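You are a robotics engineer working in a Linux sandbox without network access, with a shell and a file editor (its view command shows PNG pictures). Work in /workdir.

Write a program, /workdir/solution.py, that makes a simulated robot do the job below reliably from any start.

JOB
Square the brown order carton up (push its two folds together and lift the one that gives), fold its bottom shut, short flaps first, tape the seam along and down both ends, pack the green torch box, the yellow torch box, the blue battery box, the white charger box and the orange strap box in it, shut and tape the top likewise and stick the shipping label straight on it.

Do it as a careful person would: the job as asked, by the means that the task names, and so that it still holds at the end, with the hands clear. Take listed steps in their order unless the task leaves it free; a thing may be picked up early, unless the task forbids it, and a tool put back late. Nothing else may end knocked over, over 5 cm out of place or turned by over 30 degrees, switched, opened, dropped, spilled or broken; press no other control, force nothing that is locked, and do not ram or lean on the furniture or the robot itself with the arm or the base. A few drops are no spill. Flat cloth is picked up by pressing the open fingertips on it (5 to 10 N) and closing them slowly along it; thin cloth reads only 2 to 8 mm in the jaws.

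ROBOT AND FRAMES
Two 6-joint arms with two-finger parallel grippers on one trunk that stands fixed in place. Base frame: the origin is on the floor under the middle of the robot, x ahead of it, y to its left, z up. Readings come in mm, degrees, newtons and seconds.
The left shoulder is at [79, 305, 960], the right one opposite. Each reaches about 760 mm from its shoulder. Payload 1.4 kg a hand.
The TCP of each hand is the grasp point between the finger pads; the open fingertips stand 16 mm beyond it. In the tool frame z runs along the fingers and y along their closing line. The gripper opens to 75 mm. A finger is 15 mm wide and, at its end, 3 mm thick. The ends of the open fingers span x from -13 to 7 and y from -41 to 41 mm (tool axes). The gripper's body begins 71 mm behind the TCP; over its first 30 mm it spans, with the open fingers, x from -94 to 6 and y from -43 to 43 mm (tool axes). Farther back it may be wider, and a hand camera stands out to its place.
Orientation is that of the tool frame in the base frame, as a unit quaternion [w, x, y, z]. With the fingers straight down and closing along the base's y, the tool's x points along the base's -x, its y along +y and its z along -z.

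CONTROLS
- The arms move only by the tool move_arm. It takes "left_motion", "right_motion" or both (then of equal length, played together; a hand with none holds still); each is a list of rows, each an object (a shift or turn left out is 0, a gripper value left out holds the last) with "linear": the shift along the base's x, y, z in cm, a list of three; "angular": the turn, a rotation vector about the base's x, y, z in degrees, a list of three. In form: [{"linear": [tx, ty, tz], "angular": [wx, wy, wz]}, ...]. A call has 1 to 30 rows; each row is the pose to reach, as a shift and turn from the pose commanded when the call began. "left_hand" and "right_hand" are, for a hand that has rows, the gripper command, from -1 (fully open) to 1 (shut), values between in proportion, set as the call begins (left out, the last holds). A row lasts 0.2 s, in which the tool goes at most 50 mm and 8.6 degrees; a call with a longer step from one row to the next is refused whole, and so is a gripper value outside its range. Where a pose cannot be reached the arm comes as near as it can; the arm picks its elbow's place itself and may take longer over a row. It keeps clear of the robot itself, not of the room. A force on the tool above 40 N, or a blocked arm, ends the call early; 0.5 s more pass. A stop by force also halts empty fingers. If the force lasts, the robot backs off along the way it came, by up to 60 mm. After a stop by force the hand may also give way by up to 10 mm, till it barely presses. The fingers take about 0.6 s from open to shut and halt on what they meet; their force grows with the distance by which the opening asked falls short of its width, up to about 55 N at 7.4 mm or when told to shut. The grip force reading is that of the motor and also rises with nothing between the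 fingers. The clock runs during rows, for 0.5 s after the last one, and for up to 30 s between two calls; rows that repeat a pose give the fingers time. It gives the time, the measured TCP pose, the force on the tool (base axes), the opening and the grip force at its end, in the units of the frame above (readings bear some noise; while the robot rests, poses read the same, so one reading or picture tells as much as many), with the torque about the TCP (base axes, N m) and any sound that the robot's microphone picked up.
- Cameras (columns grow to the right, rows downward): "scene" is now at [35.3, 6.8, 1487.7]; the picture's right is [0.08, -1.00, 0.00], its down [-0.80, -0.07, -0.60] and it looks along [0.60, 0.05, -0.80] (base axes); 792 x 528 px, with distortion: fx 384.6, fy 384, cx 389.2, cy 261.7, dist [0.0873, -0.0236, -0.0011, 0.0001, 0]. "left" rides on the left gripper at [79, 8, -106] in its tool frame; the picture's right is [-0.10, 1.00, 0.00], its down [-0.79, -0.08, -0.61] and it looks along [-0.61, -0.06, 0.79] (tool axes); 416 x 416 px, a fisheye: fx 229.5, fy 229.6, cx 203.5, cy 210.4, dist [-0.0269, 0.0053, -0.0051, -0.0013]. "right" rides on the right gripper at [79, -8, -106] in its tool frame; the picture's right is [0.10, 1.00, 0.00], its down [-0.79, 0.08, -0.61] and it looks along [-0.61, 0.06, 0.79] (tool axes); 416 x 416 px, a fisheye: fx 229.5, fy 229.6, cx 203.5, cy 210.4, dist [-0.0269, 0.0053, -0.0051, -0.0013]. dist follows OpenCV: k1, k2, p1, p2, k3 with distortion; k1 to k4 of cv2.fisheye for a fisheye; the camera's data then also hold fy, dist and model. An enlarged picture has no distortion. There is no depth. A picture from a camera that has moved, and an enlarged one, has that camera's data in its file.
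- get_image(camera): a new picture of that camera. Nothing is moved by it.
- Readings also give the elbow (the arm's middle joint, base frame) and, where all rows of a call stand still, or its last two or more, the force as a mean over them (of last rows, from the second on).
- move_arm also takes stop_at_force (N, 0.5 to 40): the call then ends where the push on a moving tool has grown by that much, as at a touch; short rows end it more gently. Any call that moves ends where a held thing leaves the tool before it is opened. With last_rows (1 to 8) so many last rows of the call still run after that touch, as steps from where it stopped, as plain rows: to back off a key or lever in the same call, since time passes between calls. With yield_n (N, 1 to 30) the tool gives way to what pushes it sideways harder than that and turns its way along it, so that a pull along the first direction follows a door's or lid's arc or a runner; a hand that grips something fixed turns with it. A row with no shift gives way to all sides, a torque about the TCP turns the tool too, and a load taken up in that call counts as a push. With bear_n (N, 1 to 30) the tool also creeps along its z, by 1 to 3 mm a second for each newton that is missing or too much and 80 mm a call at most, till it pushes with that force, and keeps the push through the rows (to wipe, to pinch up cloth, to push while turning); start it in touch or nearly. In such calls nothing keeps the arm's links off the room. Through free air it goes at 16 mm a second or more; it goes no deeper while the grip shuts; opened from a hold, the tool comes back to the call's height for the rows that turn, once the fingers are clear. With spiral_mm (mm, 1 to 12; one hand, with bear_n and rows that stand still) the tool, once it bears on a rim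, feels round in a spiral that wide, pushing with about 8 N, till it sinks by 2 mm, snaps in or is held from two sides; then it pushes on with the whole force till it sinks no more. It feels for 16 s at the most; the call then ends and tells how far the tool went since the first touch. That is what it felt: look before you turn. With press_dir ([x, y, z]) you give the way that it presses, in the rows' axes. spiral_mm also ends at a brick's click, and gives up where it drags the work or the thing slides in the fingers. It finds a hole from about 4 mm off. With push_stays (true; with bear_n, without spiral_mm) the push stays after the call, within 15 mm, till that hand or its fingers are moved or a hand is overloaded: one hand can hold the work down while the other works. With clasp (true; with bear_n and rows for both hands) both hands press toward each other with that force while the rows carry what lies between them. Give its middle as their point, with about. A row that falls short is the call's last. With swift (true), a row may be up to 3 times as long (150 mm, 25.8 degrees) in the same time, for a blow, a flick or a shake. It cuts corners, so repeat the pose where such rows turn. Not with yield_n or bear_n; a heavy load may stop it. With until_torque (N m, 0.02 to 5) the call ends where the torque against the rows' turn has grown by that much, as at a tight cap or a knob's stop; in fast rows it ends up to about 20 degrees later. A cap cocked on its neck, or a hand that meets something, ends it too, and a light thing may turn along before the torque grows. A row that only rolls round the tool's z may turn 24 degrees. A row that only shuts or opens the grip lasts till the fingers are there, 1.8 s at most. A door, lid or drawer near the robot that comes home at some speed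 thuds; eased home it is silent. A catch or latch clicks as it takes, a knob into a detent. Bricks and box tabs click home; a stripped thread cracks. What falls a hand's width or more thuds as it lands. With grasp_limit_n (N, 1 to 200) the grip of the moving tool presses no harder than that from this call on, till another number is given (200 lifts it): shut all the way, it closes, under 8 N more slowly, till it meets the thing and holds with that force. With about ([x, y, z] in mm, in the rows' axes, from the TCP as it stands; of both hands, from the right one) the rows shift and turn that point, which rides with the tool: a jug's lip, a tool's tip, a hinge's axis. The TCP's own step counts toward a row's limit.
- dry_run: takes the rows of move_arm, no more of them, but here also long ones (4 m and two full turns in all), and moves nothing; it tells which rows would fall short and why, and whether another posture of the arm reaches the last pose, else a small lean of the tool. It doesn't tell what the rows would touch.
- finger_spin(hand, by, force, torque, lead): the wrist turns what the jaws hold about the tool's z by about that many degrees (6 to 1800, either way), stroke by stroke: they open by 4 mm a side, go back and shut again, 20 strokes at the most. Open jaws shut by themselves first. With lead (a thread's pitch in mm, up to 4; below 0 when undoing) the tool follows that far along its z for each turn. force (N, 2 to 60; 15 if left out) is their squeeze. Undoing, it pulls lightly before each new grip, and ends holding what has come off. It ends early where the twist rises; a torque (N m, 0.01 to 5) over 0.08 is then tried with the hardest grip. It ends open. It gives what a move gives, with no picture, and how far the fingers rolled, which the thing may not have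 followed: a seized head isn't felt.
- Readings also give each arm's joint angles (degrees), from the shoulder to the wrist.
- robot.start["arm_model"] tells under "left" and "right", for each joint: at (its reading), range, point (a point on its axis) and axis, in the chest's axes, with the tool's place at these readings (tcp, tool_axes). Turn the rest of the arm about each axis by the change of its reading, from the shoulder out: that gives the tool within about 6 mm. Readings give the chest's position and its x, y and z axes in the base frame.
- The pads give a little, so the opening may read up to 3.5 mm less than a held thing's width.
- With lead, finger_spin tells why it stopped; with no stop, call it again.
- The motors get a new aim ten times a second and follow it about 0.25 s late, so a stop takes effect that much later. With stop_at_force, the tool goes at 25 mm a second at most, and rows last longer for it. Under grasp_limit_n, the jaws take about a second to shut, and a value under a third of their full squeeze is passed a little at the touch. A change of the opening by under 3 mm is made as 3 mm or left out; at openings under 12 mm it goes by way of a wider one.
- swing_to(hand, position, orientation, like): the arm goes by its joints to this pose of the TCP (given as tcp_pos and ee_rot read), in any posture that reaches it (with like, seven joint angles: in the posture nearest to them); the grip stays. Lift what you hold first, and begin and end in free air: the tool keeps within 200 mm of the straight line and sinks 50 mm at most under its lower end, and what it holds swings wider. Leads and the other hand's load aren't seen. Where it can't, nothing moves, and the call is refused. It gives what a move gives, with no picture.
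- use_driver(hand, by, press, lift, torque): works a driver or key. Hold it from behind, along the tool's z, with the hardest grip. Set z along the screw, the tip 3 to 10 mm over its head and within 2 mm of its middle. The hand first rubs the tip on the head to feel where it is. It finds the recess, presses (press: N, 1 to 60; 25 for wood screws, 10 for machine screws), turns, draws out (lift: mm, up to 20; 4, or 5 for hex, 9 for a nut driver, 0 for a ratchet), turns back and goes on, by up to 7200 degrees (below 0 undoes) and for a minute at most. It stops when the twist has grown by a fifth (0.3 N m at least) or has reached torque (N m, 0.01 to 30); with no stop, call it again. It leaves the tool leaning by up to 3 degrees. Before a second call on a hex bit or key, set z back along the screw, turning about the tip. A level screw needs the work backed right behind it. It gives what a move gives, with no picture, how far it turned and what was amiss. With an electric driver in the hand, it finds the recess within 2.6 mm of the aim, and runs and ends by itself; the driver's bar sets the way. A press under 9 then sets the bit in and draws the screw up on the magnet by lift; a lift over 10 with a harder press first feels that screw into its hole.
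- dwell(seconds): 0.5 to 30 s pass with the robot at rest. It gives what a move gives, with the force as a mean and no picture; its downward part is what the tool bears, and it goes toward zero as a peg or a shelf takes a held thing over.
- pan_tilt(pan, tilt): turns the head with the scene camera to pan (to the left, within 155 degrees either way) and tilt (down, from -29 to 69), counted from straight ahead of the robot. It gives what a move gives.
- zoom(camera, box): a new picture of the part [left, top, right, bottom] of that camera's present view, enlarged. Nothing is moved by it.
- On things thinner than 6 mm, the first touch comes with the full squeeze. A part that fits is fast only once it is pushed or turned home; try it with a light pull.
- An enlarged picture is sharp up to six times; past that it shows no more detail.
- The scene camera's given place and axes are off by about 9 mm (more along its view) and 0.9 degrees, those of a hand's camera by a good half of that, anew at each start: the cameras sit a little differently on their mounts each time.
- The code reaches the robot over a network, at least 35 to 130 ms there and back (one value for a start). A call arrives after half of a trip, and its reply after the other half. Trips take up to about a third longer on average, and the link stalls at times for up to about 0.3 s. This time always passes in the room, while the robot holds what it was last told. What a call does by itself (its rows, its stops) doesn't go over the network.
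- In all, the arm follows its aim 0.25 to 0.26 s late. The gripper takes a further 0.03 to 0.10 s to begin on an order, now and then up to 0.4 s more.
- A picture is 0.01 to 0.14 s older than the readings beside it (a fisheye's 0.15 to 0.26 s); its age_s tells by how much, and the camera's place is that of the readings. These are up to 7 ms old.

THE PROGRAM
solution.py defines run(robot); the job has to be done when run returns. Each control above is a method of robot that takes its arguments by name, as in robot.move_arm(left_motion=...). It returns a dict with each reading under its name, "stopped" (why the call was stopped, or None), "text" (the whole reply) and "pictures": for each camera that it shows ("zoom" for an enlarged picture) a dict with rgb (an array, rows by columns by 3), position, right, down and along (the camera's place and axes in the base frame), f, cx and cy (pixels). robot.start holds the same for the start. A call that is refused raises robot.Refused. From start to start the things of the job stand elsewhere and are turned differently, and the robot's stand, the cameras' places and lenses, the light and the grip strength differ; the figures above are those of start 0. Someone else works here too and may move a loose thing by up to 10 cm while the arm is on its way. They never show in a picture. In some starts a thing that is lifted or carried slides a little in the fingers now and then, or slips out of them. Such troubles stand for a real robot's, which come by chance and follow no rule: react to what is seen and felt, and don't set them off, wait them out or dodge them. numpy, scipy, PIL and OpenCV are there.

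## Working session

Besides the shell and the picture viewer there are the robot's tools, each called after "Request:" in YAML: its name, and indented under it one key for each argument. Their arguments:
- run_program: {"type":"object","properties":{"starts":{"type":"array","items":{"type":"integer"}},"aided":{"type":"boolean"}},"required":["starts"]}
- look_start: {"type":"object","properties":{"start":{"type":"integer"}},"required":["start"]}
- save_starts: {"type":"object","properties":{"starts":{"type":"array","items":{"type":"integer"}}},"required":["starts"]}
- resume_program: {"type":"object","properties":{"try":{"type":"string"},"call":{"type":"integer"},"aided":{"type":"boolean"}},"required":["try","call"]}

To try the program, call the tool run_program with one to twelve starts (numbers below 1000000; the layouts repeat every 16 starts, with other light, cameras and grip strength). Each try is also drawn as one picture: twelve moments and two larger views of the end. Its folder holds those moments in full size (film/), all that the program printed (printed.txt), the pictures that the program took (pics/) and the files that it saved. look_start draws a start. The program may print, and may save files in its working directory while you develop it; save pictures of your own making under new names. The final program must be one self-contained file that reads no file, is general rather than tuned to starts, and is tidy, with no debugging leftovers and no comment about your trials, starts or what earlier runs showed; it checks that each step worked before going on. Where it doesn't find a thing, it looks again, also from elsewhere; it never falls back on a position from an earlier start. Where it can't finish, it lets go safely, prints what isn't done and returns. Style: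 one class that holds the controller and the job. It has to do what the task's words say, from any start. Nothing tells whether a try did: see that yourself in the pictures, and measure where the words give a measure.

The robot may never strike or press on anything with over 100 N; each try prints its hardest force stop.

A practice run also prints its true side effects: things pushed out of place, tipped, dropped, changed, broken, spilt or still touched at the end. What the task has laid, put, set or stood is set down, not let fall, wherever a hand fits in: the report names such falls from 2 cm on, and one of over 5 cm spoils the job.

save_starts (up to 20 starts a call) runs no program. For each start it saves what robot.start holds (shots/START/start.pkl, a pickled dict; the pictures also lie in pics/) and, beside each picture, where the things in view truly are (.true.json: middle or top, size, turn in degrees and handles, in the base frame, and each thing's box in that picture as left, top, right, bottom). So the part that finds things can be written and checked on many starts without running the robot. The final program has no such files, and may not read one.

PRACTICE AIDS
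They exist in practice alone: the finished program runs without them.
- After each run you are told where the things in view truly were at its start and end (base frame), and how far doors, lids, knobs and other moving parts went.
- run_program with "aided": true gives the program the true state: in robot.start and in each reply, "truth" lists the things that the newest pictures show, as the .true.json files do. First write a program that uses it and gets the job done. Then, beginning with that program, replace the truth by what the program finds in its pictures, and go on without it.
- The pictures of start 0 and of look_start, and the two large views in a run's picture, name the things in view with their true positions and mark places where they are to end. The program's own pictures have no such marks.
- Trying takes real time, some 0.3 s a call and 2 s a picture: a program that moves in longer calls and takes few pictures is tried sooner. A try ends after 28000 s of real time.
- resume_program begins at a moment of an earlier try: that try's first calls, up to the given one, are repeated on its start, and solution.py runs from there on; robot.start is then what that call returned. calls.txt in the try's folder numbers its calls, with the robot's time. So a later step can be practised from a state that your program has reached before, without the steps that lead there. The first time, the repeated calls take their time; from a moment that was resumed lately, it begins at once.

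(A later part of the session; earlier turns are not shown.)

```bash
cd /workdir && cat src/b_motion.py src/z_end.py
```

```text
class CartonPacker:
    """The controller and the job. A step that goes wrong raises RuntimeError."""

    def __init__(self, robot):
        self.robot = robot
        self.reading = dict(robot.start)
        self.aim = {hand: self.tool(hand) for hand in HANDS}
        self.adrift = set()  # hands whose commanded pose is only roughly known since a call was stopped
        self.opening = {hand: FULL_OPENING for hand in HANDS}
        self.load = {hand: None for hand in HANDS}  # beads of what each hand carries, in its tool frame
        self.sounds = []
        self.random = np.random.default_rng(0)
        self.head = None
        self.mount = np.zeros(6)
        self.tint = None
        self.solids = {'trunk': TRUNK}
        self.poses = {}
        self.gun_grip = None  # the right tool's pose in the gun's frame
        self.roller_error = np.zeros(3)  # how far the held gun's roller is from where the readings put it
        self.holding_flaps = False
        self.box_taken_at = None  # the left tool's pose there
        self.packed = []
        self.middle_lane = None  # between the torch boxes, in the carton's frame
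        self.place = None  # the carton's x, y and yaw
        self.lying = True
        self.shear = 2.0  # angle between its walls
        self.upper = self.lower = OPEN  # its flaps that face up (or the robot), and the others

    # ------------------------------------------------------------ moving

    def call(self, control, **arguments):
        try:
            reply = getattr(self.robot, control)(**arguments)
        except self.robot.Refused as refusal:
            raise RuntimeError(f'{control} was refused: {refusal}') from None
        self.reading.update(reply)
        self.sounds += (reply.get('heard') or '').split(', ')
        return reply

    def tool(self, hand):
        w, x, y, z = self.reading[hand + '_ee_rot']
        return pose(self.reading[hand + '_tcp_pos'], Rotation.from_quat([x, y, z, w]).as_matrix())

    def width(self, hand):
        return self.reading[hand + '_grip_width']

    def lag(self, hand, point=(0, 0, 16)):
        """How far a point of the tool stays behind its commanded place."""
        return apply(self.aim[hand], point) - apply(self.tool(hand), point)

    def play(self, rows, grip=None, **options):
        """Run rows of poses, given by hand, with the grippers set to the given openings."""
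        self.opening.update(grip or {})
        for snags in range(8):
            before = self.aim
            trouble, rows = self.send(rows, grip or {}, options)
            if not trouble:
                return
            hand = 'left' if '(left hand)' in trouble else 'right'
            if 'left the tool' not in trouble:
                break
            if self.load[hand] is not None:
                self.load[hand] = None
                break
            # Nothing was meant to be held: the jaws only came free of something that they touched.
            if snags:
                grip = {**(grip or {}), hand: min(self.opening[hand] + 3, FULL_OPENING)}
                self.opening.update(grip)
            lags = sum(np.linalg.norm(np.array(poses[:30])[:, :3, 3] - self.aim[hand][:3, 3], axis=1) for hand, poses in rows.items())
            rows = self.rows_through({**{hand: [T] for hand, T in before.items()}, **{hand: poses[lags.argmin():] for hand, poses in rows.items()}})
        raise RuntimeError(trouble)

    def send(self, rows, grip, options):
        """Returns what stopped the rows, if anything did, and the rows from that call on."""
        while any(rows.values()):
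            arguments = {hand + '_hand': float(1 - 2 * opening / FULL_OPENING) for hand, opening in grip.items()}
            for hand, poses in rows.items():
                A = self.aim[hand]
                arguments[hand + '_motion'] = [
                    {'linear': ((T[:3, 3] - A[:3, 3]) / 10).tolist(), 'angular': to_rotvec(T[:3, :3] @ A[:3, :3].T).tolist()}
                    for T in poses[:30]]
            reply = self.call('move_arm', **arguments, **options)
            trouble = reply['stopped'] or next((key for key in reply if 'out of reach' in key), None)
            if trouble:
                self.aim, self.adrift = {hand: self.tool(hand) for hand in HANDS}, set(HANDS)
                return trouble, rows
            self.aim = {**self.aim, **{hand: poses[:30][-1] for hand, poses in rows.items()}}
            rows = {hand: poses[30:] for hand, poses in rows.items()}
        return None, rows

    def rows_through(self, ways, step=35.0, turn=7.0):
        """Rows that lead straight through each hand's list of poses; step and turn limit a row."""
        rows, at = {hand: [] for hand in ways}, self.aim
        for index in range(max(map(len, ways.values()))):
            to = {hand: reachable(hand, way[min(index, len(way) - 1)]) for hand, way in ways.items()}
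            count = max(1, int(np.ceil(max(rows_between(at[hand], to[hand], step, turn) for hand in ways) - 1e-6)))
            for hand in ways:
                rows[hand] += [reachable(hand, blend(at[hand], to[hand], (row + 1) / count)) for row in range(count)]
            at = to
        return rows

    def go(self, left=None, right=None, step=35.0, turn=7.0, rest=1, grip=None):
        """Move through one pose or a list of poses for each hand, then rest for some rows."""
        ways = {hand: way if isinstance(way, list) else [way] for hand, way in zip(HANDS, (left, right)) if way is not None}
        self.play({hand: poses + poses[-1:] * rest for hand, poses in self.rows_through(ways, step, turn).items()}, grip)

    def go_both(self, pairs, **options):
        self.go(*([pair[hand] for pair in pairs] for hand in HANDS), **options)

    def grip(self, hand, opening, rest=4, **options):
        self.play({hand: [self.aim[hand]] * rest}, {hand: opening}, **options)

    def descend(self, hand, T, above, beyond=0.0):
        """Come down on a pose from `above` it, making up for the arm's sag. Returns how much higher the tool came to rest."""
        self.go(**{hand: shifted(T, above)}, step=20, rest=2)
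        sag = self.lag(hand).clip(-15, 15)
        for shift in (above / 2, -beyond * unit(above)):
            self.go(**{hand: shifted(T, sag + shift)}, step=12, rest=2)
            if (self.lag(hand) - sag)[2] < -9:
                break
        return (self.tool(hand) - T)[2, 3]

    def feel_down(self, poses):
        """Lower the hands bit by bit about the given poses until they touch. Returns how much higher each one did."""
        self.go(**{hand: shifted(T, 9 * Z) for hand, T in poses.items()}, step=12, rest=3)
        sag = {hand: self.lag(hand)[2] for hand in poses}
        for height in range(6, -13, -3):
            free = [hand for hand in poses if self.lag(hand)[2] > sag[hand] - 2.5]
            if free:
                self.go(**{hand: shifted(poses[hand], height * Z) for hand in free}, rest=2)
        return {hand: Z * (self.tool(hand) - T)[2, 3] for hand, T in poses.items()}

    def beads(self, hand, q=None, opening=None, bare=False):
        """An arm with its hand and, unless bare, its load as beads, at joint angles (or a stack of them)."""
        q = solve(hand, self.aim[hand])[0] if q is None else q
        parts = hand_beads(hand, max(self.opening[hand], self.width(hand)) if opening is None else opening)
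        if self.load[hand] is not None and not bare:
            parts = np.vstack([parts, self.load[hand]])
        return np.concatenate([placed(T, beads) for T, beads in zip(links(hand, q), (*LINK_BEADS, parts))], -2)

    def obstacles(self, *ignored):
        return [part for name, parts in self.solids.items() if name not in ignored for part in parts]

    def room(self, hand, poses, obstacles, opening=None):
        """Clearance from the obstacles at each pose, cut down where a joint is near its limit."""
        q, margin = solve(hand, poses)
        return np.minimum(gap_to_solids(self.beads(hand, q, opening)[..., UPPER_BEADS:, :], obstacles), 4 * margin - 8)

    def route(self, hand, goal, opening):
        """Joint angles along a smooth way to goal that keeps clear of all that is known and of the other arm."""
        start = solve(hand, self.aim[hand])[0]
        obstacles, other = self.obstacles(), self.beads(OTHER[hand])
        coarse, fine = (0.5 - 0.5 * np.cos(np.linspace(0, np.pi, count)) for count in (28, 161))

        def way(bends, t):
            t = t[:, None]
            q = start + (goal - start) * t + 3 * t * (1 - t) * ((1 - t) * bends[..., None, :6] + t * bends[..., None, 6:])
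            return q.clip(np.minimum(JOINT_LOW + 4, np.minimum(start, goal)), np.maximum(JOINT_HIGH - 4, np.maximum(start, goal)))

        def gaps(q):
            beads = self.beads(hand, q, max(opening, self.width(hand)))
            solved, margin = solve(hand, forward(hand, q))
            unsound = (np.abs(solved - q).max(-1) > 1) | (margin < 0)
            return np.minimum(gap_to_solids(beads[..., UPPER_BEADS:, :], obstacles), gap_to_beads(beads, other) - 20) - 60 * unsound

        ends = gaps(np.array([start, goal]))
        wanted = np.minimum(40, np.minimum(ends[0] + 120 * coarse, ends[1] + 120 * (1 - coarse)))

        def lacks(bends):
            return np.concatenate([(wanted - gaps(way(bends, coarse))).clip(0), 0.12 * bends], -1)

        def slopes(bends):
            values = lacks(bends + np.vstack([np.zeros(12), np.eye(12)]))
            return (values[1:] - values[0]).T

        best, best_lack = np.zeros(12), np.inf
        for attempt in range(6):
            trials = 12.0 * attempt * self.random.normal(size=(40 if attempt else 1, 12))
            bends = trials[(lacks(trials) ** 2).sum(1).argmin()]
            bends = least_squares(lambda change: lacks(bends + change), np.zeros(12), lambda change: slopes(bends + change),
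                                  x_scale=15, max_nfev=14, ftol=0.01).x + bends
            lack = lacks(bends)[:-12].max()
            if lack < best_lack:
                best, best_lack = bends, lack
            if best_lack < 8 + 3 * attempt:
                break
        if gaps(way(best, fine)).min() < min(ends.min() - 5, 5):
            raise RuntimeError(f'the {hand} arm has no free way')
        return way(best, fine)

    def travel(self, left=None, right=None, grip=None, step=38.0):
        """Take one arm after the other through free air to a pose, or to joint angles."""
        for hand, goal in zip(HANDS, (left, right)):
            if goal is None:
                continue
            if goal.ndim == 2:
                goal, _ = solve(hand, reachable(hand, goal))
            opening = (grip or {}).get(hand, self.opening[hand])
            poses = forward(hand, self.route(hand, goal, opening))
            done = np.cumsum([0] + [rows_between(A, B, step, step / 5.5) for A, B in zip(poses, poses[1:])])
            if done[-1] > 0.02 or opening != self.opening[hand]:
                rows = list(poses[np.searchsorted(done, np.linspace(0, done[-1], int(done[-1]) + 2)[1:-1])]) + [poses[-1]]
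                self.go(**{hand: rows}, step=48, turn=8.4, grip={hand: opening} if grip and hand in grip else None)
            if hand in self.adrift:
                x, y, z, w = Rotation.from_matrix(self.aim[hand][:3, :3]).as_quat().tolist()
                self.call('swing_to', hand=hand, position=self.aim[hand][:3, 3].tolist(), orientation=[w, x, y, z],
                          like=self.reading[hand + '_joint angles'])
                self.adrift.remove(hand)

    def back_off(self, hand):
        """Stop pushing, and leave what the hand is near by the straight way that gains the most room."""
        T = self.tool(hand)
        directions = (Z, -T[:3, 2], Z - T[:3, 2], Z + SIDE[hand] * Y, Z - X, Z - SIDE[hand] * Y, SIDE[hand] * Y)
        ways = np.array([[shifted(T, distance * unit(direction)) for distance in (0, 10, 25, 45, 70, 100)] for direction in directions])
        rooms = np.minimum(self.room(hand, ways, self.obstacles()), 30)
        best = rooms.sum(1).argmax()
        self.go(**{hand: list(ways[best, :rooms[best].argmax() + 1])}, step=12)

    def park(self, *hands):
        self.travel(**{hand: PARKED for hand in hands or HANDS})

    def steps(self):
        return [('find the things', self.survey),
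                ('lay the tape gun ready', self.lay_gun_ready),
                ('square the carton up', self.square_up),
                ('stand it bottom up', self.turn_carton),
                ('fold the bottom shut', self.fold_flaps),
                ('tape the bottom', self.tape_seam),
                ('tip it over', self.turn_carton),
                ('stand it upright', lambda: self.turn_carton(70)),
                ('pack the boxes', self.pack),
                ('fold the top shut', self.fold_flaps),
                ('tape the top', self.tape_seam),
                ('put the tape gun back', self.put_gun_back),
                ('lay the label on the carton', self.lay_label),
                ('rub the label down', self.rub_label)]

    def let_go(self):
        """Take the hands off, put down what they still hold and park them. A hand that holds untaped flaps shut stays."""
        hands = ('right',) if self.holding_flaps else HANDS
        for hand in hands:
            self.back_off(hand)
        if self.load['left'] is not None:
            self.put_box_back()
        if self.load['right'] is not None and 'gun' not in self.solids:
            self.lay_gun(self.poses['gun'])
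        self.park(*hands)

    def succeeds(self, name, step, tries=4):
        for attempt in range(tries):
            try:
                if attempt:
                    self.let_go()
                    self.overview()
                step()
                return True
            except RuntimeError as trouble:
                print(f'Trouble in trying to {name}: {trouble}')
        return False

    def work(self):
        steps = self.steps()
        for index, (name, step) in enumerate(steps):
            if not self.succeeds(name, step):
                self.holding_flaps = False
                self.succeeds('let go', self.let_go)
                print('Not done:', '; '.join(name for name, _ in steps[index:]))
                return
        print('The carton is packed, taped and labelled.')


def run(robot):
    CartonPacker(robot).work()
```

```bash
cd /workdir && cat src/d_carton.py src/d_flaps.py
```

```text
    # ------------------------------------------------------------ squaring the carton

    def lane(self):
        """The range of y between the two boards."""
        right, left = (np.vstack(corners(self.solids[name]))[:, 1] for name in ('tools board', 'order board'))
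        return right.max(), left.min()

    def at_folds(self, base, shear, force, leans, lift=0.0, apart=0.0):
        """Both hands squeezing the folds of the lying carton. base is the middle of the wall it lies on."""
        R = base[:3, :3]
        left_tip = apply(base, (0, LENGTH / 2 + 4 + apart, lift))
        fold = apply(base, vec(0, -LENGTH / 2 - 2 - apart, 4) + rot(X, -shear) @ (0, -WIDTH, 0))
        squeeze = force * unit(apply(base, (0, LENGTH / 2, 4)) - fold)
        ahead = np.interp(np.hypot(fold[0] - 60, fold[1] + 300) + 0.5 * (fold[2] - TABLE), (480, 610), (20, 44))
        tilts = min(20, 0.35 * (left_tip[0] - 278)), min(ahead, 0.35 * (fold[0] - 278))  # the cameras stay clear of the trunk
        left, right = (R @ rot(X, -lean) @ rot(Y, -tilt) @ DOWN for lean, tilt in zip(leans, tilts))
        overlap = np.interp(shear, (2, 8, 22, 45), (3, 9, 9, 13))
        planted = -Z * min(force, 2.5) * (lift == 0)
        return {'left': loaded('left', at_tip(left_tip, left, x=6), (planted - squeeze * (1, 1, 0.3), left_tip)),
                'right': loaded('right', pose(fold + right @ (-2, -5, overlap - 16), right), (squeeze + 0.6 * Z * (shear > 3), fold))}

    def base_frame(self):
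        return level(*self.place) @ pose((0, WIDTH / 2 * np.cos(np.radians(self.shear)), 0))

    def reach_for(self, goals, see, grip):
        """Travel to the poses that goals() gives, and look again there, until the carton is where they expect it."""
        for _ in range(4):
            before = self.place
            self.travel(**goals(), grip=grip)
            see()
            if np.linalg.norm((self.place - before) * (1, 1, 2.5)) < 15:
                return
        raise RuntimeError('the carton does not stay put')

    def pop(self):
        """Push the folds of the flat carton together, lifting the right one, until it gives.

        Returns the heights at which the hands felt the table, and the carton's base frame.
        """
        def start(height):
            pair = self.at_folds(self.base_frame(), 2, 0, (6, -4), apart=12)
            return {hand: shifted(pair[hand], Z * height) for hand in HANDS}

        def squeeze(*stages, rest=2):
            pairs = [self.at_folds(base, *stage) for stage in stages]
            self.go_both([{hand: shifted(pair[hand], felt[hand]) for hand in HANDS} for pair in pairs], step=8, rest=rest)
            return np.linalg.norm(apply(self.tool('left'), (0, 0, 16)) - apply(self.tool('right'), (0, 0, 10)))

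        self.reach_for(lambda: start(70), self.see_carton, grip={'left': 0, 'right': 0})
        base, leans, above = self.base_frame(), (8, 18), start(70)
        soft, firm = (self.at_folds(base, 22, force, leans)['right'] for force in (0, 15))
        force = min(21, 15 * LONGEST_LAG / np.linalg.norm((firm - soft)[:3, 3]))
        felt = self.feel_down(start(0))
        squeeze((2, 0, (6, -4), 2, 12), (2, 3, (8, -6), 2), (2, 8, (8, -6)))
        flat = squeeze((8, 8, (8, -8)), (22, 8, (8, 0)), (22, 8, leans))
        for rest in (8, 14) + (20,) * 14:
            squeeze((22, 10, leans), (22, force, leans), rest=rest)
            if squeeze((24, 10, leans), (42, 8, (8, 14)), rest=6) < min(flat - 12, 415):
                self.see_tube()
                if self.shear > 15:
                    return felt, base
                break
        squeeze((22, 4, (8, 0)), (3, 4, (8, -6)), (3, 0, (8, -6), 4, 10))
        self.go_both([above])
        raise RuntimeError('the carton did not open')

    def square_up(self):
        """Open the carton and fold it past square for a while, so that it springs back to square."""
        def held(base, shear, force, lift=12.0, apart=0.0):
            leans = np.interp(shear, (45, 78, 100, 125), (8, 26, 46, 60)), np.interp(shear, (55, 125), (12, 20))
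            pair = self.at_folds(base, shear, force, leans, lift, apart)
            return {hand: shifted(pair[hand], felt[hand]) for hand in HANDS}

        self.see_tube()
        if self.shear > 85:
            return
        if self.shear < 15:
            self.set_carton(shear=2.0)
            (felt, base), shear = self.pop(), 45.0
        else:
            felt, base, shear = dict.fromkeys(HANDS, 0 * Z), self.base_frame(), self.shear
            self.travel(**{hand: shifted(T, 30 * Z) for hand, T in held(base, shear, 0, apart=25).items()}, grip={'left': 0, 'right': 0})
            self.go_both([held(base, shear, 0, apart=15)], step=12)
        right, left = self.lane()
        goal = level(410, max(right + 145, left - 330), 0)
        self.go_both([held(blend(base, goal, share), shear + (78 - shear) * share, 4.5) for share in np.linspace(0, 1, 5)]
                     + [held(goal, shear, 4) for shear in (90, 102, 115, 127)], step=10, rest=2)
        self.call('dwell', seconds=10)
        self.go_both([held(goal, shear, 0) for shear in (110, 95, 82)] + [held(goal, 78, 0, lift=70, apart=45)], step=15)
        self.set_carton((*goal[:2, 3], 0), shear=90.0)
        self.see_tube()
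        if self.shear < 85:
            raise RuntimeError('the carton is not square')

    # ------------------------------------------------------------ moving the carton

    def clasped(self, middle, yaw, pitch, force, apart=0.0):
        """Both hands pressing the outer face of an open finger on the carton's end walls."""
        W, pair = pose(middle, rot(Z, yaw) @ rot(Y, pitch)), {}
        for hand, side in SIDE.items():
            tip = vec(0, side * (LENGTH / 2 + 2 + apart), 0)
            R = frame(rot(Z, -25 * side) @ X, -Z)
            T = W @ at_tip(tip, R, x=1, y=-side * (FULL_OPENING / 2 + 3))
            pair[hand] = loaded(hand, T, (0.6 * Z * (force > 0) - side * force * W[:3, 1], apply(W, tip)))
        return pair

    def balance_point(self):
        return apply(self.body(), Z * 15 * ((self.lower == SHUT) - (self.upper == SHUT)))

    def clasp_way(self, goal, turn, pitch, heavy=False):
        """Arguments of clasped along the way that takes the carton to goal, turning it forward by a right angle or not at all."""
        start, yaw, force = self.balance_point(), self.place[2], 10 if heavy else 6
        ahead = ((np.vstack(corners(self.solids['carton'])) - start) @ rot(Z, yaw)[:, 0]).max()
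        lift = 28 if turn else 0 if heavy else 12

        def stage(share, rise, *squeeze):
            gone, angle = min(1, 2 * share), 90 * turn * share
            height = (rot(Y, -angle) @ vec(ahead, 0, start[2] - TABLE))[2]
            return (vec(*(start[:2] + gone * (goal[:2] - start[:2])), TABLE + height + rise), yaw + gone * (goal[2] - yaw), pitch + angle, *squeeze)

        return ([stage(0, 15, 0, 28), stage(0, 0, 0, 8), stage(0, 0, force)] + [stage(share, lift, force) for share in np.linspace(0, 1, 7)]
                + [stage(1, -3, force), stage(1, -5, 2.5), stage(1, -2, 0, 6), stage(1, 10, 0, 28)])

    def best_clasp(self, goals, turn, heavy=False):
        """The roomiest way to one of the goals: its room, the goal and the hands' pitch."""
        obstacles, options = self.obstacles('carton'), []
        for goal, pitch in itertools.product(goals, (15, 20, 25, 30, 35) if turn else (30, 45, 60, 75, 90)):
            pairs = [self.clasped(*stage) for stage in self.clasp_way(goal, turn, pitch, heavy)]
            room = min(self.room(hand, np.array([pair[hand] for pair in pairs]), obstacles, FULL_OPENING).min() for hand in HANDS)
            options.append((min(room, 35) - 0.05 * abs(pitch - (25 if turn else 55)), goal, pitch))
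        return max(options, key=lambda option: option[0])

    def carry_carton(self, goals, turn=False, heavy=False):
        plan = {}

        def approach():
            room, plan['goal'], plan['pitch'] = self.best_clasp(goals, turn, heavy)
            if room < -4:
                raise RuntimeError('the hands have no room to take the carton')
            return self.clasped(*self.clasp_way(plan['goal'], turn, plan['pitch'], heavy)[0])

        self.reach_for(approach, self.see_carton, grip=dict.fromkeys(HANDS, FULL_OPENING))
        pairs = [self.clasped(*stage) for stage in self.clasp_way(plan['goal'], turn, plan['pitch'], heavy)]
        self.go_both(pairs[1:3], step=9, rest=2)
        self.go_both(pairs[3:-3], step=12, turn=5, rest=1)
        self.go_both(pairs[-3:-2], step=3, rest=3)
        self.go_both(pairs[-2:], step=9, grip=dict.fromkeys(HANDS, FULL_OPENING))
        if turn:
            if not self.lying:
                self.upper, self.lower = self.lower, self.upper
            self.lying = not self.lying
        self.set_carton(plan['goal'])
        self.see_carton()

    def slide_carton(self, goal, slack=12):
        """Bring the carton to a place, unless it is there already."""
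        for _ in range(3):
            if np.linalg.norm((self.place - goal) * (1, 1, 3)) < slack:
                return
            self.carry_carton([goal], heavy=bool(self.packed))
            slack = max(slack, 25)

    def turn_carton(self, prefer_y=0.0):
        """Tip the carton forward, away from the robot, by a right angle."""
        right, left = self.lane()
        middle = (right + left) / 2
        goals = [(x, y, 0) for x in (385, 400) for y in {np.clip(prefer_y, right + 150, left - 150), middle}]
        if self.best_clasp(goals, True)[0] < 10:
            self.slide_carton((420, middle, 0))
        self.carry_carton(goals, turn=True)

    # ------------------------------------------------------------ the flaps

    def rim(self):
        """Frame at the middle of the creases of the upper flaps."""
        return self.body() @ pose(Z * DEPTH / 2)

    def work_place(self):
        y = max(0.0, self.lane()[0] + 145)
        return vec(412 if self.lower == OPEN else 445, y, 1 + 0.07 * y)

    def on_right_flap(self, rim, angle, force=0.0, x=-44.0):
        inward, up = on_flap(angle, np.interp(angle, (22, 75), (62, 52)))
        tip = vec(x, inward - LENGTH / 2, up)
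        T = rim @ over_end('right', tip, np.interp(angle, (0, 60), (25, 33)), -6)
        return loaded('right', T, (rim[:3, :3] @ into_flap(angle, Y) * force, apply(rim, tip)))

    def on_far_flap(self, rim, angle, force=0.0, shove=0.0):
        inward, up = on_flap(angle, np.interp(angle, (40, 80), (68, 58)), 8)
        tip = vec(WIDTH / 2 - inward, np.interp(angle, (30, 70), (-10, -40)), up)
        T = rim @ over_end('right', tip, np.interp(angle, (0, 60), (25, 45)), np.interp(angle, (0, 60), (10, 0)))
        return loaded('right', T, (rim[:3, :3] @ (into_flap(angle, -X) * force - shove * X), apply(rim, tip)))

    def astride(self, rim, angle, force=0.0, roll=0.0, pinch=0.0):
        """The left hand astride the near flap: one finger folds the left flap, and rolling folds the near one with the other.

        As it rolls, the hand slews so that the broad roots of its fingers stay out of the far flap's way.
        """
        inward, up = on_flap(angle, np.interp(angle, (22, 85), (61, 42)))
        tip = vec(np.interp(angle, (0, 75), (-53, -48)) + min(roll, 40) / 6, LENGTH / 2 - inward, up)
        slew = np.interp(angle, (-20, 40), (20, 6)) + np.interp(roll, (40, 100), (0, 10))
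        T = rim @ over_end('left', tip, np.interp(roll, (30, 100), (15, 27)), slew, roll, 26 if roll else 37)
        push = rim[:3, :3] @ into_flap(roll / 2, X) * pinch
        return loaded('left', T, (rim[:3, :3] @ into_flap(angle, -Y) * force - push * (1, 1, 0), apply(rim, tip)),
                      (push, apply(T, (-5, -24, 10))))

    def on_near_flap(self, rim, angle, force=0.0, shove=0.0, beyond=0.0):
        """One left finger on the near flap; the other reaches across the seam, bears on the far flap and braces against the gun."""
        inward, up = on_flap(angle, np.interp(angle, (40, 80), (68, 61)), 7)
        tip = vec(inward - WIDTH / 2, 60, up)
        T = rim @ over_end('left', tip, np.interp(angle, (0, 60), (35, 40)), 0, 0, -ASTRIDE_SEAM / 2 - 1)
        return loaded('left', T, (rim[:3, :3] @ (into_flap(angle, X) * force + shove * X), apply(rim, tip)),
                      (-beyond * (Z + 0.3 * rim[:3, 1]), apply(rim, tip + (ASTRIDE_SEAM + 2) * X)))

    def fold_long_flap(self, hand, angle):
        """Follow the far flap down with the right hand, or the near one with the left.

        A finger that runs ahead of the flap slides to the crease, so each push starts from the angle reached.
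        """
        def push(*stage):
            self.go(**{hand: (self.on_near_flap if hand == 'left' else self.on_far_flap)(self.rim(), *stage)}, step=14, rest=2)
            self.see_carton()
            x, _, z = apply(inverse(self.rim()) @ self.tool(hand), (5, -self.width(hand) / 2, 16))
            return np.degrees(np.arctan2(WIDTH / 2 + SIDE[hand] * x, z)) + 4

        shove = 1.0
        for _ in range(9):
            wanted = angle + 19
            angle = push(wanted, 5.6 + shove * np.interp(wanted, (45, 75), (0, 1)), shove * np.interp(wanted, (45, 75), (1, 0)))
            if angle > 66 and push(90, 11) > 80:
                return
            shove += np.clip(0.1 * (wanted - angle), -0.8, 1.0)
        raise RuntimeError('a long flap does not go down')

    def spread_flaps(self):
        """Bend the long flaps outward for a moment, since one that leans in would bar the short flaps' way."""
        def inside(angle, force=0.0, rise=0.0):
            rim, pair = self.rim() @ pose(R=rot(Z, 0.7 * force)), {}
            inward, up = on_flap(angle, 68, -5)
            for hand, side in SIDE.items():
                tip = vec(side * (WIDTH / 2 - inward), 30 - side * WIDTH / 2 * np.cos(np.radians(self.shear)), up + rise)
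                T = rim @ over_end(hand, tip, 52 - 3 * side, 15 + 17 * side)
                pair[hand] = loaded(hand, T, (-force * rim[:3, :3] @ into_flap(angle, -side * X), apply(rim, tip)))
            return pair

        self.reach_for(lambda: inside(12, rise=55), self.see_carton, grip={'left': 0, 'right': 0})
        self.go_both([inside(12), inside(0), inside(-8, 3.5), inside(-19, 5.5)], step=12, rest=5)
        self.go_both([inside(-10, 1.5), inside(8, rise=55)], step=15)
        self.set_carton(upper=SPLAYED)
        self.see_carton()

    def fold_short_flaps(self):
        """Press both short flaps down and keep them there. Returns the rim's frame that the hands go by.

        They only fit into a tube that stands square, so the hands twist it square halfway, and to and fro at the end.
        """
        def pressing(angle, force, twist=0.0):
            pair = {'left': self.astride(rim, min(angle, 94), 1.15 * force), 'right': self.on_right_flap(rim, angle, force)}
            return {hand: loaded(hand, T, (-SIDE[hand] * twist * rim[:3, 0], apply(T, (0, 0, 16)))) for hand, T in pair.items()}

        def start():
            rim = self.rim()
            return {'left': shifted(self.astride(rim, -20), 25 * rim[:3, 1] + 10 * Z),
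                    'right': shifted(self.on_right_flap(rim, -20), -20 * rim[:3, 1])}

        self.reach_for(start, self.see_carton, grip={'left': 70, 'right': 0})
        rim, twist = self.rim(), 0.0
        self.go_both([pressing(-20, 0), pressing(0, 0), pressing(22, 4), pressing(45, 4.6)], step=10)
        self.set_carton(upper=SPLAYED[:2] + (40.0, 40.0))
        for _ in range(10 if self.lower == OPEN else 0):
            self.see_carton(with_shear=True)
            askew = self.shear - 90
            if abs(askew) < 0.9:
                break
            twist = np.clip(max(twist / askew, 0.5 / abs(askew)) * askew + np.clip(0.3 * askew, -0.9, 0.9), -5, 5)
            self.go_both([pressing(45, 4.6, twist)], step=6, rest=2)
        rim = self.rim()
        self.go_both([pressing(45, 4.6), pressing(75, 5.4), pressing(100, 5.7)], step=10)
        for twist in (3.5, -3.5, 0) if self.lower == OPEN else ():
            self.go_both([pressing(100, 5.7, twist)], step=10, rest=2)
        if (self.tool('right') - self.on_right_flap(rim, 100))[2, 3] > 10 or (self.tool('left') - self.tool('right'))[:3, 3] @ rim[:3, 1] > 205:
            self.go_both([pressing(75, 3), pressing(40, 0), start()], step=15)
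            raise RuntimeError('the short flaps do not go down')
        return rim

    def fold_flaps(self):
        """Fold the short flaps, then the long ones. The left hand stays on them and holds them flat."""
        self.slide_carton(self.work_place())
        self.spread_flaps()
        first = self.fold_short_flaps()
        along = first[:3, 1]
        self.go(right=[self.on_right_flap(first, *stage) for stage in ((70, 2), (40, 0), (40, 0, 25), (70, 3.5, 25), (100, 5.7, 25))], step=12)
        self.set_carton(upper=HALF_SHUT)
        self.go(left=[self.astride(first, 96, 6.7, *stage) for stage in ((30, 1), (50, 3), (65, 4), (80, 4.5), (100, 5.5))],
                step=10, turn=5, grip={'left': 48})
        self.see_carton()

        off = self.on_right_flap(first, 80, 0, 25)
        behind = self.on_far_flap(self.rim(), -20)
        self.go(right=[off, shifted(off, 60 * Z - 100 * along), shifted(behind, -110 * along), behind], step=25)
        self.fold_long_flap('right', 0)
        self.go(left=[self.astride(first, 92, 0, 70), self.astride(first, 88, 0, 40), shifted(self.astride(first, 88, 0, 5), 15 * Z)],
                step=12, grip={'left': ASTRIDE_SEAM})
        self.go(left=[self.on_near_flap(self.rim(), angle) for angle in (8, 20)], step=12, rest=0)
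        self.fold_long_flap('left', 25)
        self.go(left=self.on_near_flap(self.rim(), 90, 8, beyond=8), step=12, rest=2)
        off = self.on_far_flap(self.rim(), 90)
        self.go(right=[off, shifted(off, 70 * Z - 60 * along)], step=20)
        self.holding_flaps = True
        self.set_carton(upper=SHUT, shear=90.0)
        self.see_carton()
```

```bash
cd /workdir && cat src/c_sight.py
```

```text
    # ------------------------------------------------------------ seeing

    def unhidden(self, view, bare=False):
        """Per pixel: 0 where an arm or, unless bare, what it holds is in the way, else 1."""
        clear = np.ones(view['rgb'].shape[:2], np.float32)
        for hand in HANDS:
            beads = self.beads(hand, solve(hand, self.tool(hand))[0], self.width(hand), bare)
            depths = (beads[:, :3] - view['position']) @ view['along']
            beads, depths = beads[depths > 60], depths[depths > 60]
            for pixel, radius in zip(project(view, beads[:, :3]), view['f'] * (1.15 * beads[:, 3] + 11) / depths):
                cv2.circle(clear, tuple(int(value) for value in pixel.clip(-9000, 9000)), int(radius), 0, -1)
        return clear

    def overview(self):
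        """The head's whole view, with its colours worked out and what lies beyond the table masked."""
        view = remounted(self.call('get_image', camera='scene')['pictures']['scene'], self.mount)
        if self.tint is None:
            self.tint = table_tint(view)
        values, unhidden = chroma(view), self.unhidden(view)
        light = table_light(values, self.tint, unhidden)
        self.head = dict(view, size=view['rgb'].shape[1::-1], rgb=None, lights=np.dstack([values[..., 2], light]))
        tiles = corners(solid(pose(), (x, y, TABLE), (130, 200, 0)) for x in range(215, 1020, 130) for y in range(-700, 701, 200))
        return dict(view, tones=tones(values, self.tint, light), unhidden=unhidden * (outline(view, tiles) > 0), print=3)

    def close_up(self, point, radius, bare=False):
        """An enlarged view from the head of what lies within radius of a point, matched to the overview's exposure."""
        size = np.array(self.head['size'])
        half = radius * self.head['f'] / np.dot(point - self.head['position'], self.head['along'])
        half = np.clip(half, size[1] / 12, size[1] / 2) * size / size[1]
        middle = np.clip(project(self.head, point), half, size - half)
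        left, top, right, bottom = box = [int(value) for value in (*(middle - half), *(middle + half))]
        view = halved(remounted(self.call('zoom', camera='scene', box=box)['pictures']['zoom'], self.mount))
        values, unhidden = chroma(view), self.unhidden(view, bare)
        before, light = np.moveaxis(cv2.resize(self.head['lights'][top:bottom, left:right], unhidden.shape[::-1]), -1, 0)
        exposure = np.median((values[..., 2] - before)[unhidden >= unhidden.max()])
        strokes = 3 if view['f'] < 600 else 5  # pixels across printed strokes
        return dict(view, tones=tones(values, self.tint, light + exposure), unhidden=unhidden, print=strokes)

    def calibrate(self):
        views = []
        for pan, tilt in ((-45, 66), (-30, 35), (30, 35), (45, 66), (0, 68), (0, 53)):
            self.call('pan_tilt', pan=pan, tilt=tilt)
            views.append(self.call('get_image', camera='scene')['pictures']['scene'])
        self.mount = mounting_error(views)

    def search(self, view, scores, model, height, yaws, joined=5):
        """The places (x, y, yaw) at which a model fits patches of its colour, the best first."""
        def cover(place):
            return covered(view, scores, model(*place))

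        def fit(place):
            return agreement(view, scores, model(*place))

        def centred(point, yaw):
            moments = cv2.moments(outline(view, sum(model(*point[:2], yaw)[::2], [])) * view['unhidden'])
            middle = on_plane(view, vec(moments['m10'], moments['m01']) / (moments['m00'] + 1), height)
            return vec(*(2 * point - middle)[:2], yaw)

        points = patches(view, scores[0], height, joined)
        behind, beside, _ = apply(inverse(self.poses['card']), points).T
        groups = [sorted((centred(point, yaw) for yaw in yaws), key=cover)[-4:] for point in points[(behind < 0) | (abs(beside) > 260)]]
        found = [max((fitted(view, scores, model, trial, (12, 12, 8), rounds=1) for trial in group), key=cover)
                 for group in sorted(groups, key=lambda group: fit(group[-1]))[-5:]]
        return sorted((place for place in found if fit(place) > 0), key=fit, reverse=True)

    def locate(self, name, scoring, model, height, radius, yaws, guess=None, joined=5, good=0.6, around=None):
        """A thing's place (x, y, yaw) and a view of it. It is sought at guess, around a point, all over, then with the head turned."""
        def guesses():
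            if guess is not None:
                yield guess
            for point in (guess, around):
                if point is not None:
                    view = self.close_up(vec(*point[:2], height), radius + 170)
                    yield from self.search(view, scoring(view), model, height, yaws, joined)[:2]
            for pan in (0, 30, -30):
                if pan:
                    self.call('pan_tilt', pan=pan, tilt=50)
                view = self.overview()
                if pan:
                    self.call('pan_tilt', pan=0, tilt=53)
                    self.overview()
                yield from self.search(view, scoring(view), model, height, yaws, joined)[:3]

        for trial in guesses():
            near = self.close_up(vec(*trial[:2], height), radius)
            scores = scoring(near)
            if trial is guess and in_sight(near, model(*guess)) < 0.25 and covered(near, scores[:1], model(*guess)) > -20:
                return guess, near
            turns = (0, 180) if len(scores) > 1 else (0,)
            place = max((fitted(near, scores, model, trial + (0, 0, turn), (8, 8, 4)) for turn in turns),
                        key=lambda place: covered(near, scores, model(*place)))
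            if agreement(near, scores, model(*place)) > good:
                return place, near
        raise RuntimeError(f'the {name} is not to be seen')

    def known_place(self, name):
        return vec(*self.poses[name][:2, 3], heading(self.poses[name])) if name in self.poses else None

    def body(self, place=None, shear=None):
        """Frame at the middle of the carton's walls, with z toward its upper (or near) end."""
        place = self.place if place is None else place
        if self.lying:
            rise = CARD + WIDTH / 2 * np.sin(np.radians(self.shear if shear is None else shear))
            return level(*place, TABLE + rise) @ pose(R=rot(Y, -90))
        return level(*place, TABLE + DEPTH / 2 + (FLAP if self.lower == OPEN else CARD / 2))

    def carton_at(self, place=None, shear=None, upper=None):
        return carton_solids(self.body(place, shear), self.shear if shear is None else shear,
                             self.upper if upper is None else upper, self.lower)

    def set_carton(self, place=None, **state):
        self.place = self.place if place is None else np.array(place, float)
        vars(self).update(state)
        self.solids['carton'] = self.carton_at()

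    def see_carton(self, with_shear=False):
        """The carton's place, and the angle between its walls as long as that can change."""
        def model(x, y, yaw, shear=self.shear):
            return [corners(self.carton_at((x, y, yaw), shear))]

        def scoring(view):
            flaps = [solid(self.rim(), (15, 0, 55), (WIDTH + 50, LENGTH + 50, 110))] if self.upper == HALF_SHUT else []
            contents = [solid(self.rim(), (0, 0, -35), (WIDTH, LENGTH - 40, 0))] if self.packed else []
            if self.packed and self.upper == SHUT:
                contents = [solid(self.label_place(), (0, 0, 0), (LABEL_SIZE[0] + 50, LABEL_SIZE[1] + 40, 0))]
            score = likeness(view, 'brown') * (outline(view, corners(flaps)) == 0)
            score = np.where(outline(view, corners(self.solids['card'])) > 0, score.clip(-1, 0), score)
            return [np.where(outline(view, corners(contents)) > 0, score.clip(0), score)]

        (x, y, yaw), view = self.locate('carton', scoring, model, self.body((0, 0, 0))[2, 3], 260, range(-45, 46, 15), self.place,
                                        good=0.3 if self.upper == HALF_SHUT else 0.55)
        place = vec(x, y, wrap(yaw, 180))
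        if with_shear or self.shear > 45 and self.lower == OPEN and self.upper in (OPEN, SPLAYED):
            *place, self.shear = fitted(view, scoring(view), model, vec(*place, self.shear), (5, 5, 2, 4))
        self.set_carton(place)
        return view

    def see_tube(self):
        """The lying carton's place and the angle between its walls."""
        view = self.close_up(vec(*self.place[:2], TABLE + 70), 290)
        scores = [likeness(view, 'brown')]

        def model(x, y, yaw, shear):
            return [corners(self.carton_at((x, y, yaw), np.clip(shear, 2, 135)))]

        x, y, _ = next(iter(patches(view, scores[0], TABLE + 70, 5)), (*self.place[:2], 0))
        found = [fitted(view, scores, model, vec(x, y, self.place[2], shear), (12, 12, 5, 12)) for shear in (5, 50, 90)]
        best = max(found, key=lambda parameters: agreement(view, scores, model(*parameters)))
        self.set_carton(best[:3], shear=float(np.clip(best[3], 2, 135)))
        if agreement(view, scores, model(*best)) < 0.6:
            self.see_carton()

    def see_gun(self):
        place, _ = self.locate('tape gun', coloured('red'), lambda *place: [gun_red_parts(level(*place, GUN_HEIGHT))], GUN_HEIGHT + 20,
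                            190, range(0, 360, 15), self.known_place('gun'), joined=25)
        self.set_gun(level(*place, GUN_HEIGHT))

    def set_gun(self, G):
        self.poses['gun'], self.solids['gun'] = G, gun_solids(G)

    def see_label(self):
        def model(*place):
            return [label_parts(level(*place, LABEL_HEIGHT), FLAT)]

        (x, y, yaw), _ = self.locate('label', coloured('white'), model, LABEL_HEIGHT, 110, range(-45, 46, 15), self.known_place('label'))
        label = self.poses['label'] = level(x, y, wrap(yaw, 180), LABEL_HEIGHT)
        self.solids['feeder'] = [solid(label, (26, 0, -38), (114, 116, 76)), solid(label, (0, 0, 0), (*LABEL_SIZE, 2))]

    def resting(self, colour, x, y, yaw):
        """The pose of a box at a place on its board, or beside it."""
        outside = max((max(np.abs(apply(inverse(T), (x, y, 0))[:2]) - half[:2]) for T, half in self.solids.get('order board', [])), default=-99)
        return level(x, y, yaw, np.interp(outside, (-10, 20), (BOARD_TOP, TABLE)) + GOODS[colour][2] / 2)

    def box_model(self, colour):
        return lambda *place: box_layers(self.resting(colour, *place), np.array(GOODS[colour]), self.head['position'])

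    def box_scoring(self, colour):
        """Scores a view for a box, leaving out what the boxes in front of it hide."""
        def distance(name):
            return np.linalg.norm((self.poses[name][:3, 3] - self.head['position'])[:2]) if name in self.poses else np.inf

        in_front = corners(self.solids[name][0] for name in GOODS if name in self.solids and distance(name) < distance(colour) - 30)
        return lambda view: box_scores(dict(view, unhidden=view['unhidden'] * (outline(view, in_front) == 0)), colour)

    def see_box(self, colour):
        length, _, height = GOODS[colour]
        others = [self.poses[name][:3, 3] for name in GOODS if name in self.solids]
        place, view = self.locate(colour + ' box', self.box_scoring(colour), self.box_model(colour), BOARD_TOP + height / 2, length / 2 + 50,
                                  range(0, 360, 20), self.known_place(colour), good=0.45, around=np.mean(others, 0) if others else None)
        self.set_box(colour, self.resting(colour, *place))
        return view

    def box_has_moved(self, colour, before):
        """Whether a box, of which the hand may now hide a part, fits its known place worse than in an earlier view."""
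        layers = self.box_model(colour)(*self.known_place(colour))
        now = self.close_up(self.poses[colour][:3, 3], GOODS[colour][0] / 2 + 50)
        fits = [agreement(view, [score * now['unhidden'] for score in self.box_scoring(colour)(view)], layers) for view in (before, now)]
        return fits[1] < fits[0] - 0.25

    def set_box(self, colour, B):
        self.poses[colour], self.solids[colour] = B, [solid(B, (0, 0, 0), GOODS[colour])]

    def see_card(self):
        def model(*place):
            return [corners([sign_solid(level(*place))])]

        view = self.overview()
        white = [cv2.morphologyEx(likeness(view, 'white'), cv2.MORPH_CLOSE, np.ones((25, 25))) * view['unhidden']]
        trial = max((vec(x, y, 0) for x in range(500, 900, 40) for y in range(-200, 350, 50)), key=lambda place: covered(view, white, model(*place)))
        self.poses['card'] = level(*fitted(view, white, model, trial, (20, 20, 4)))
        self.solids['card'] = [sign_solid(self.poses['card'])]

    def see_scale(self):
        """Correct the head camera's place along its view by the known size of the flat carton."""
        def model(x, y, yaw, nearer):
            return [[part - nearer * view['along'] * (0, 0, 1) for part in corners(self.carton_at((x, y, yaw)))]]

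        view = self.see_carton()
        nearer = fitted(view, [likeness(view, 'brown')], model, vec(*self.place, -OUTLINE_GAIN), (3, 3, 1, 8))[3]
        self.mount[2] += np.clip(nearer + OUTLINE_GAIN, -20, 20)
        self.overview()
        self.see_carton()

    def see_boards(self):
        """The two boards, each of which lies under some of the things."""
        goods = np.mean([self.poses[colour][:2, 3] for colour in GOODS], 0)
        tools = (self.poses['label'][:2, 3] + 2 * self.poses['gun'][:2, 3]) / 3
        for name, size, middle, yaw in (('order board', (210, 320, 8), goods, heading(self.poses['green'])),
                                        ('tools board', (340, 270, 8), tools, heading(self.poses['label']))):
            def model(*place, size=size):
                return [corners([solid(level(*place), (0, 0, 4), size)])]

            near = self.close_up(vec(*middle, TABLE), 260)
            self.poses[name] = level(*fitted(near, [likeness(near, 'slate')], model, vec(*middle, yaw), (25, 25, 4)))
            self.solids[name] = [solid(self.poses[name], (0, 0, 4), size)]

    def survey(self):
        self.travel(PARKED, PARKED, grip={'left': 0, 'right': 0})
        self.calibrate()
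        self.see_card()
        self.see_scale()
        self.see_gun()
        self.see_label()
        for colour in GOODS:
            self.see_box(colour)
        self.see_boards()
```

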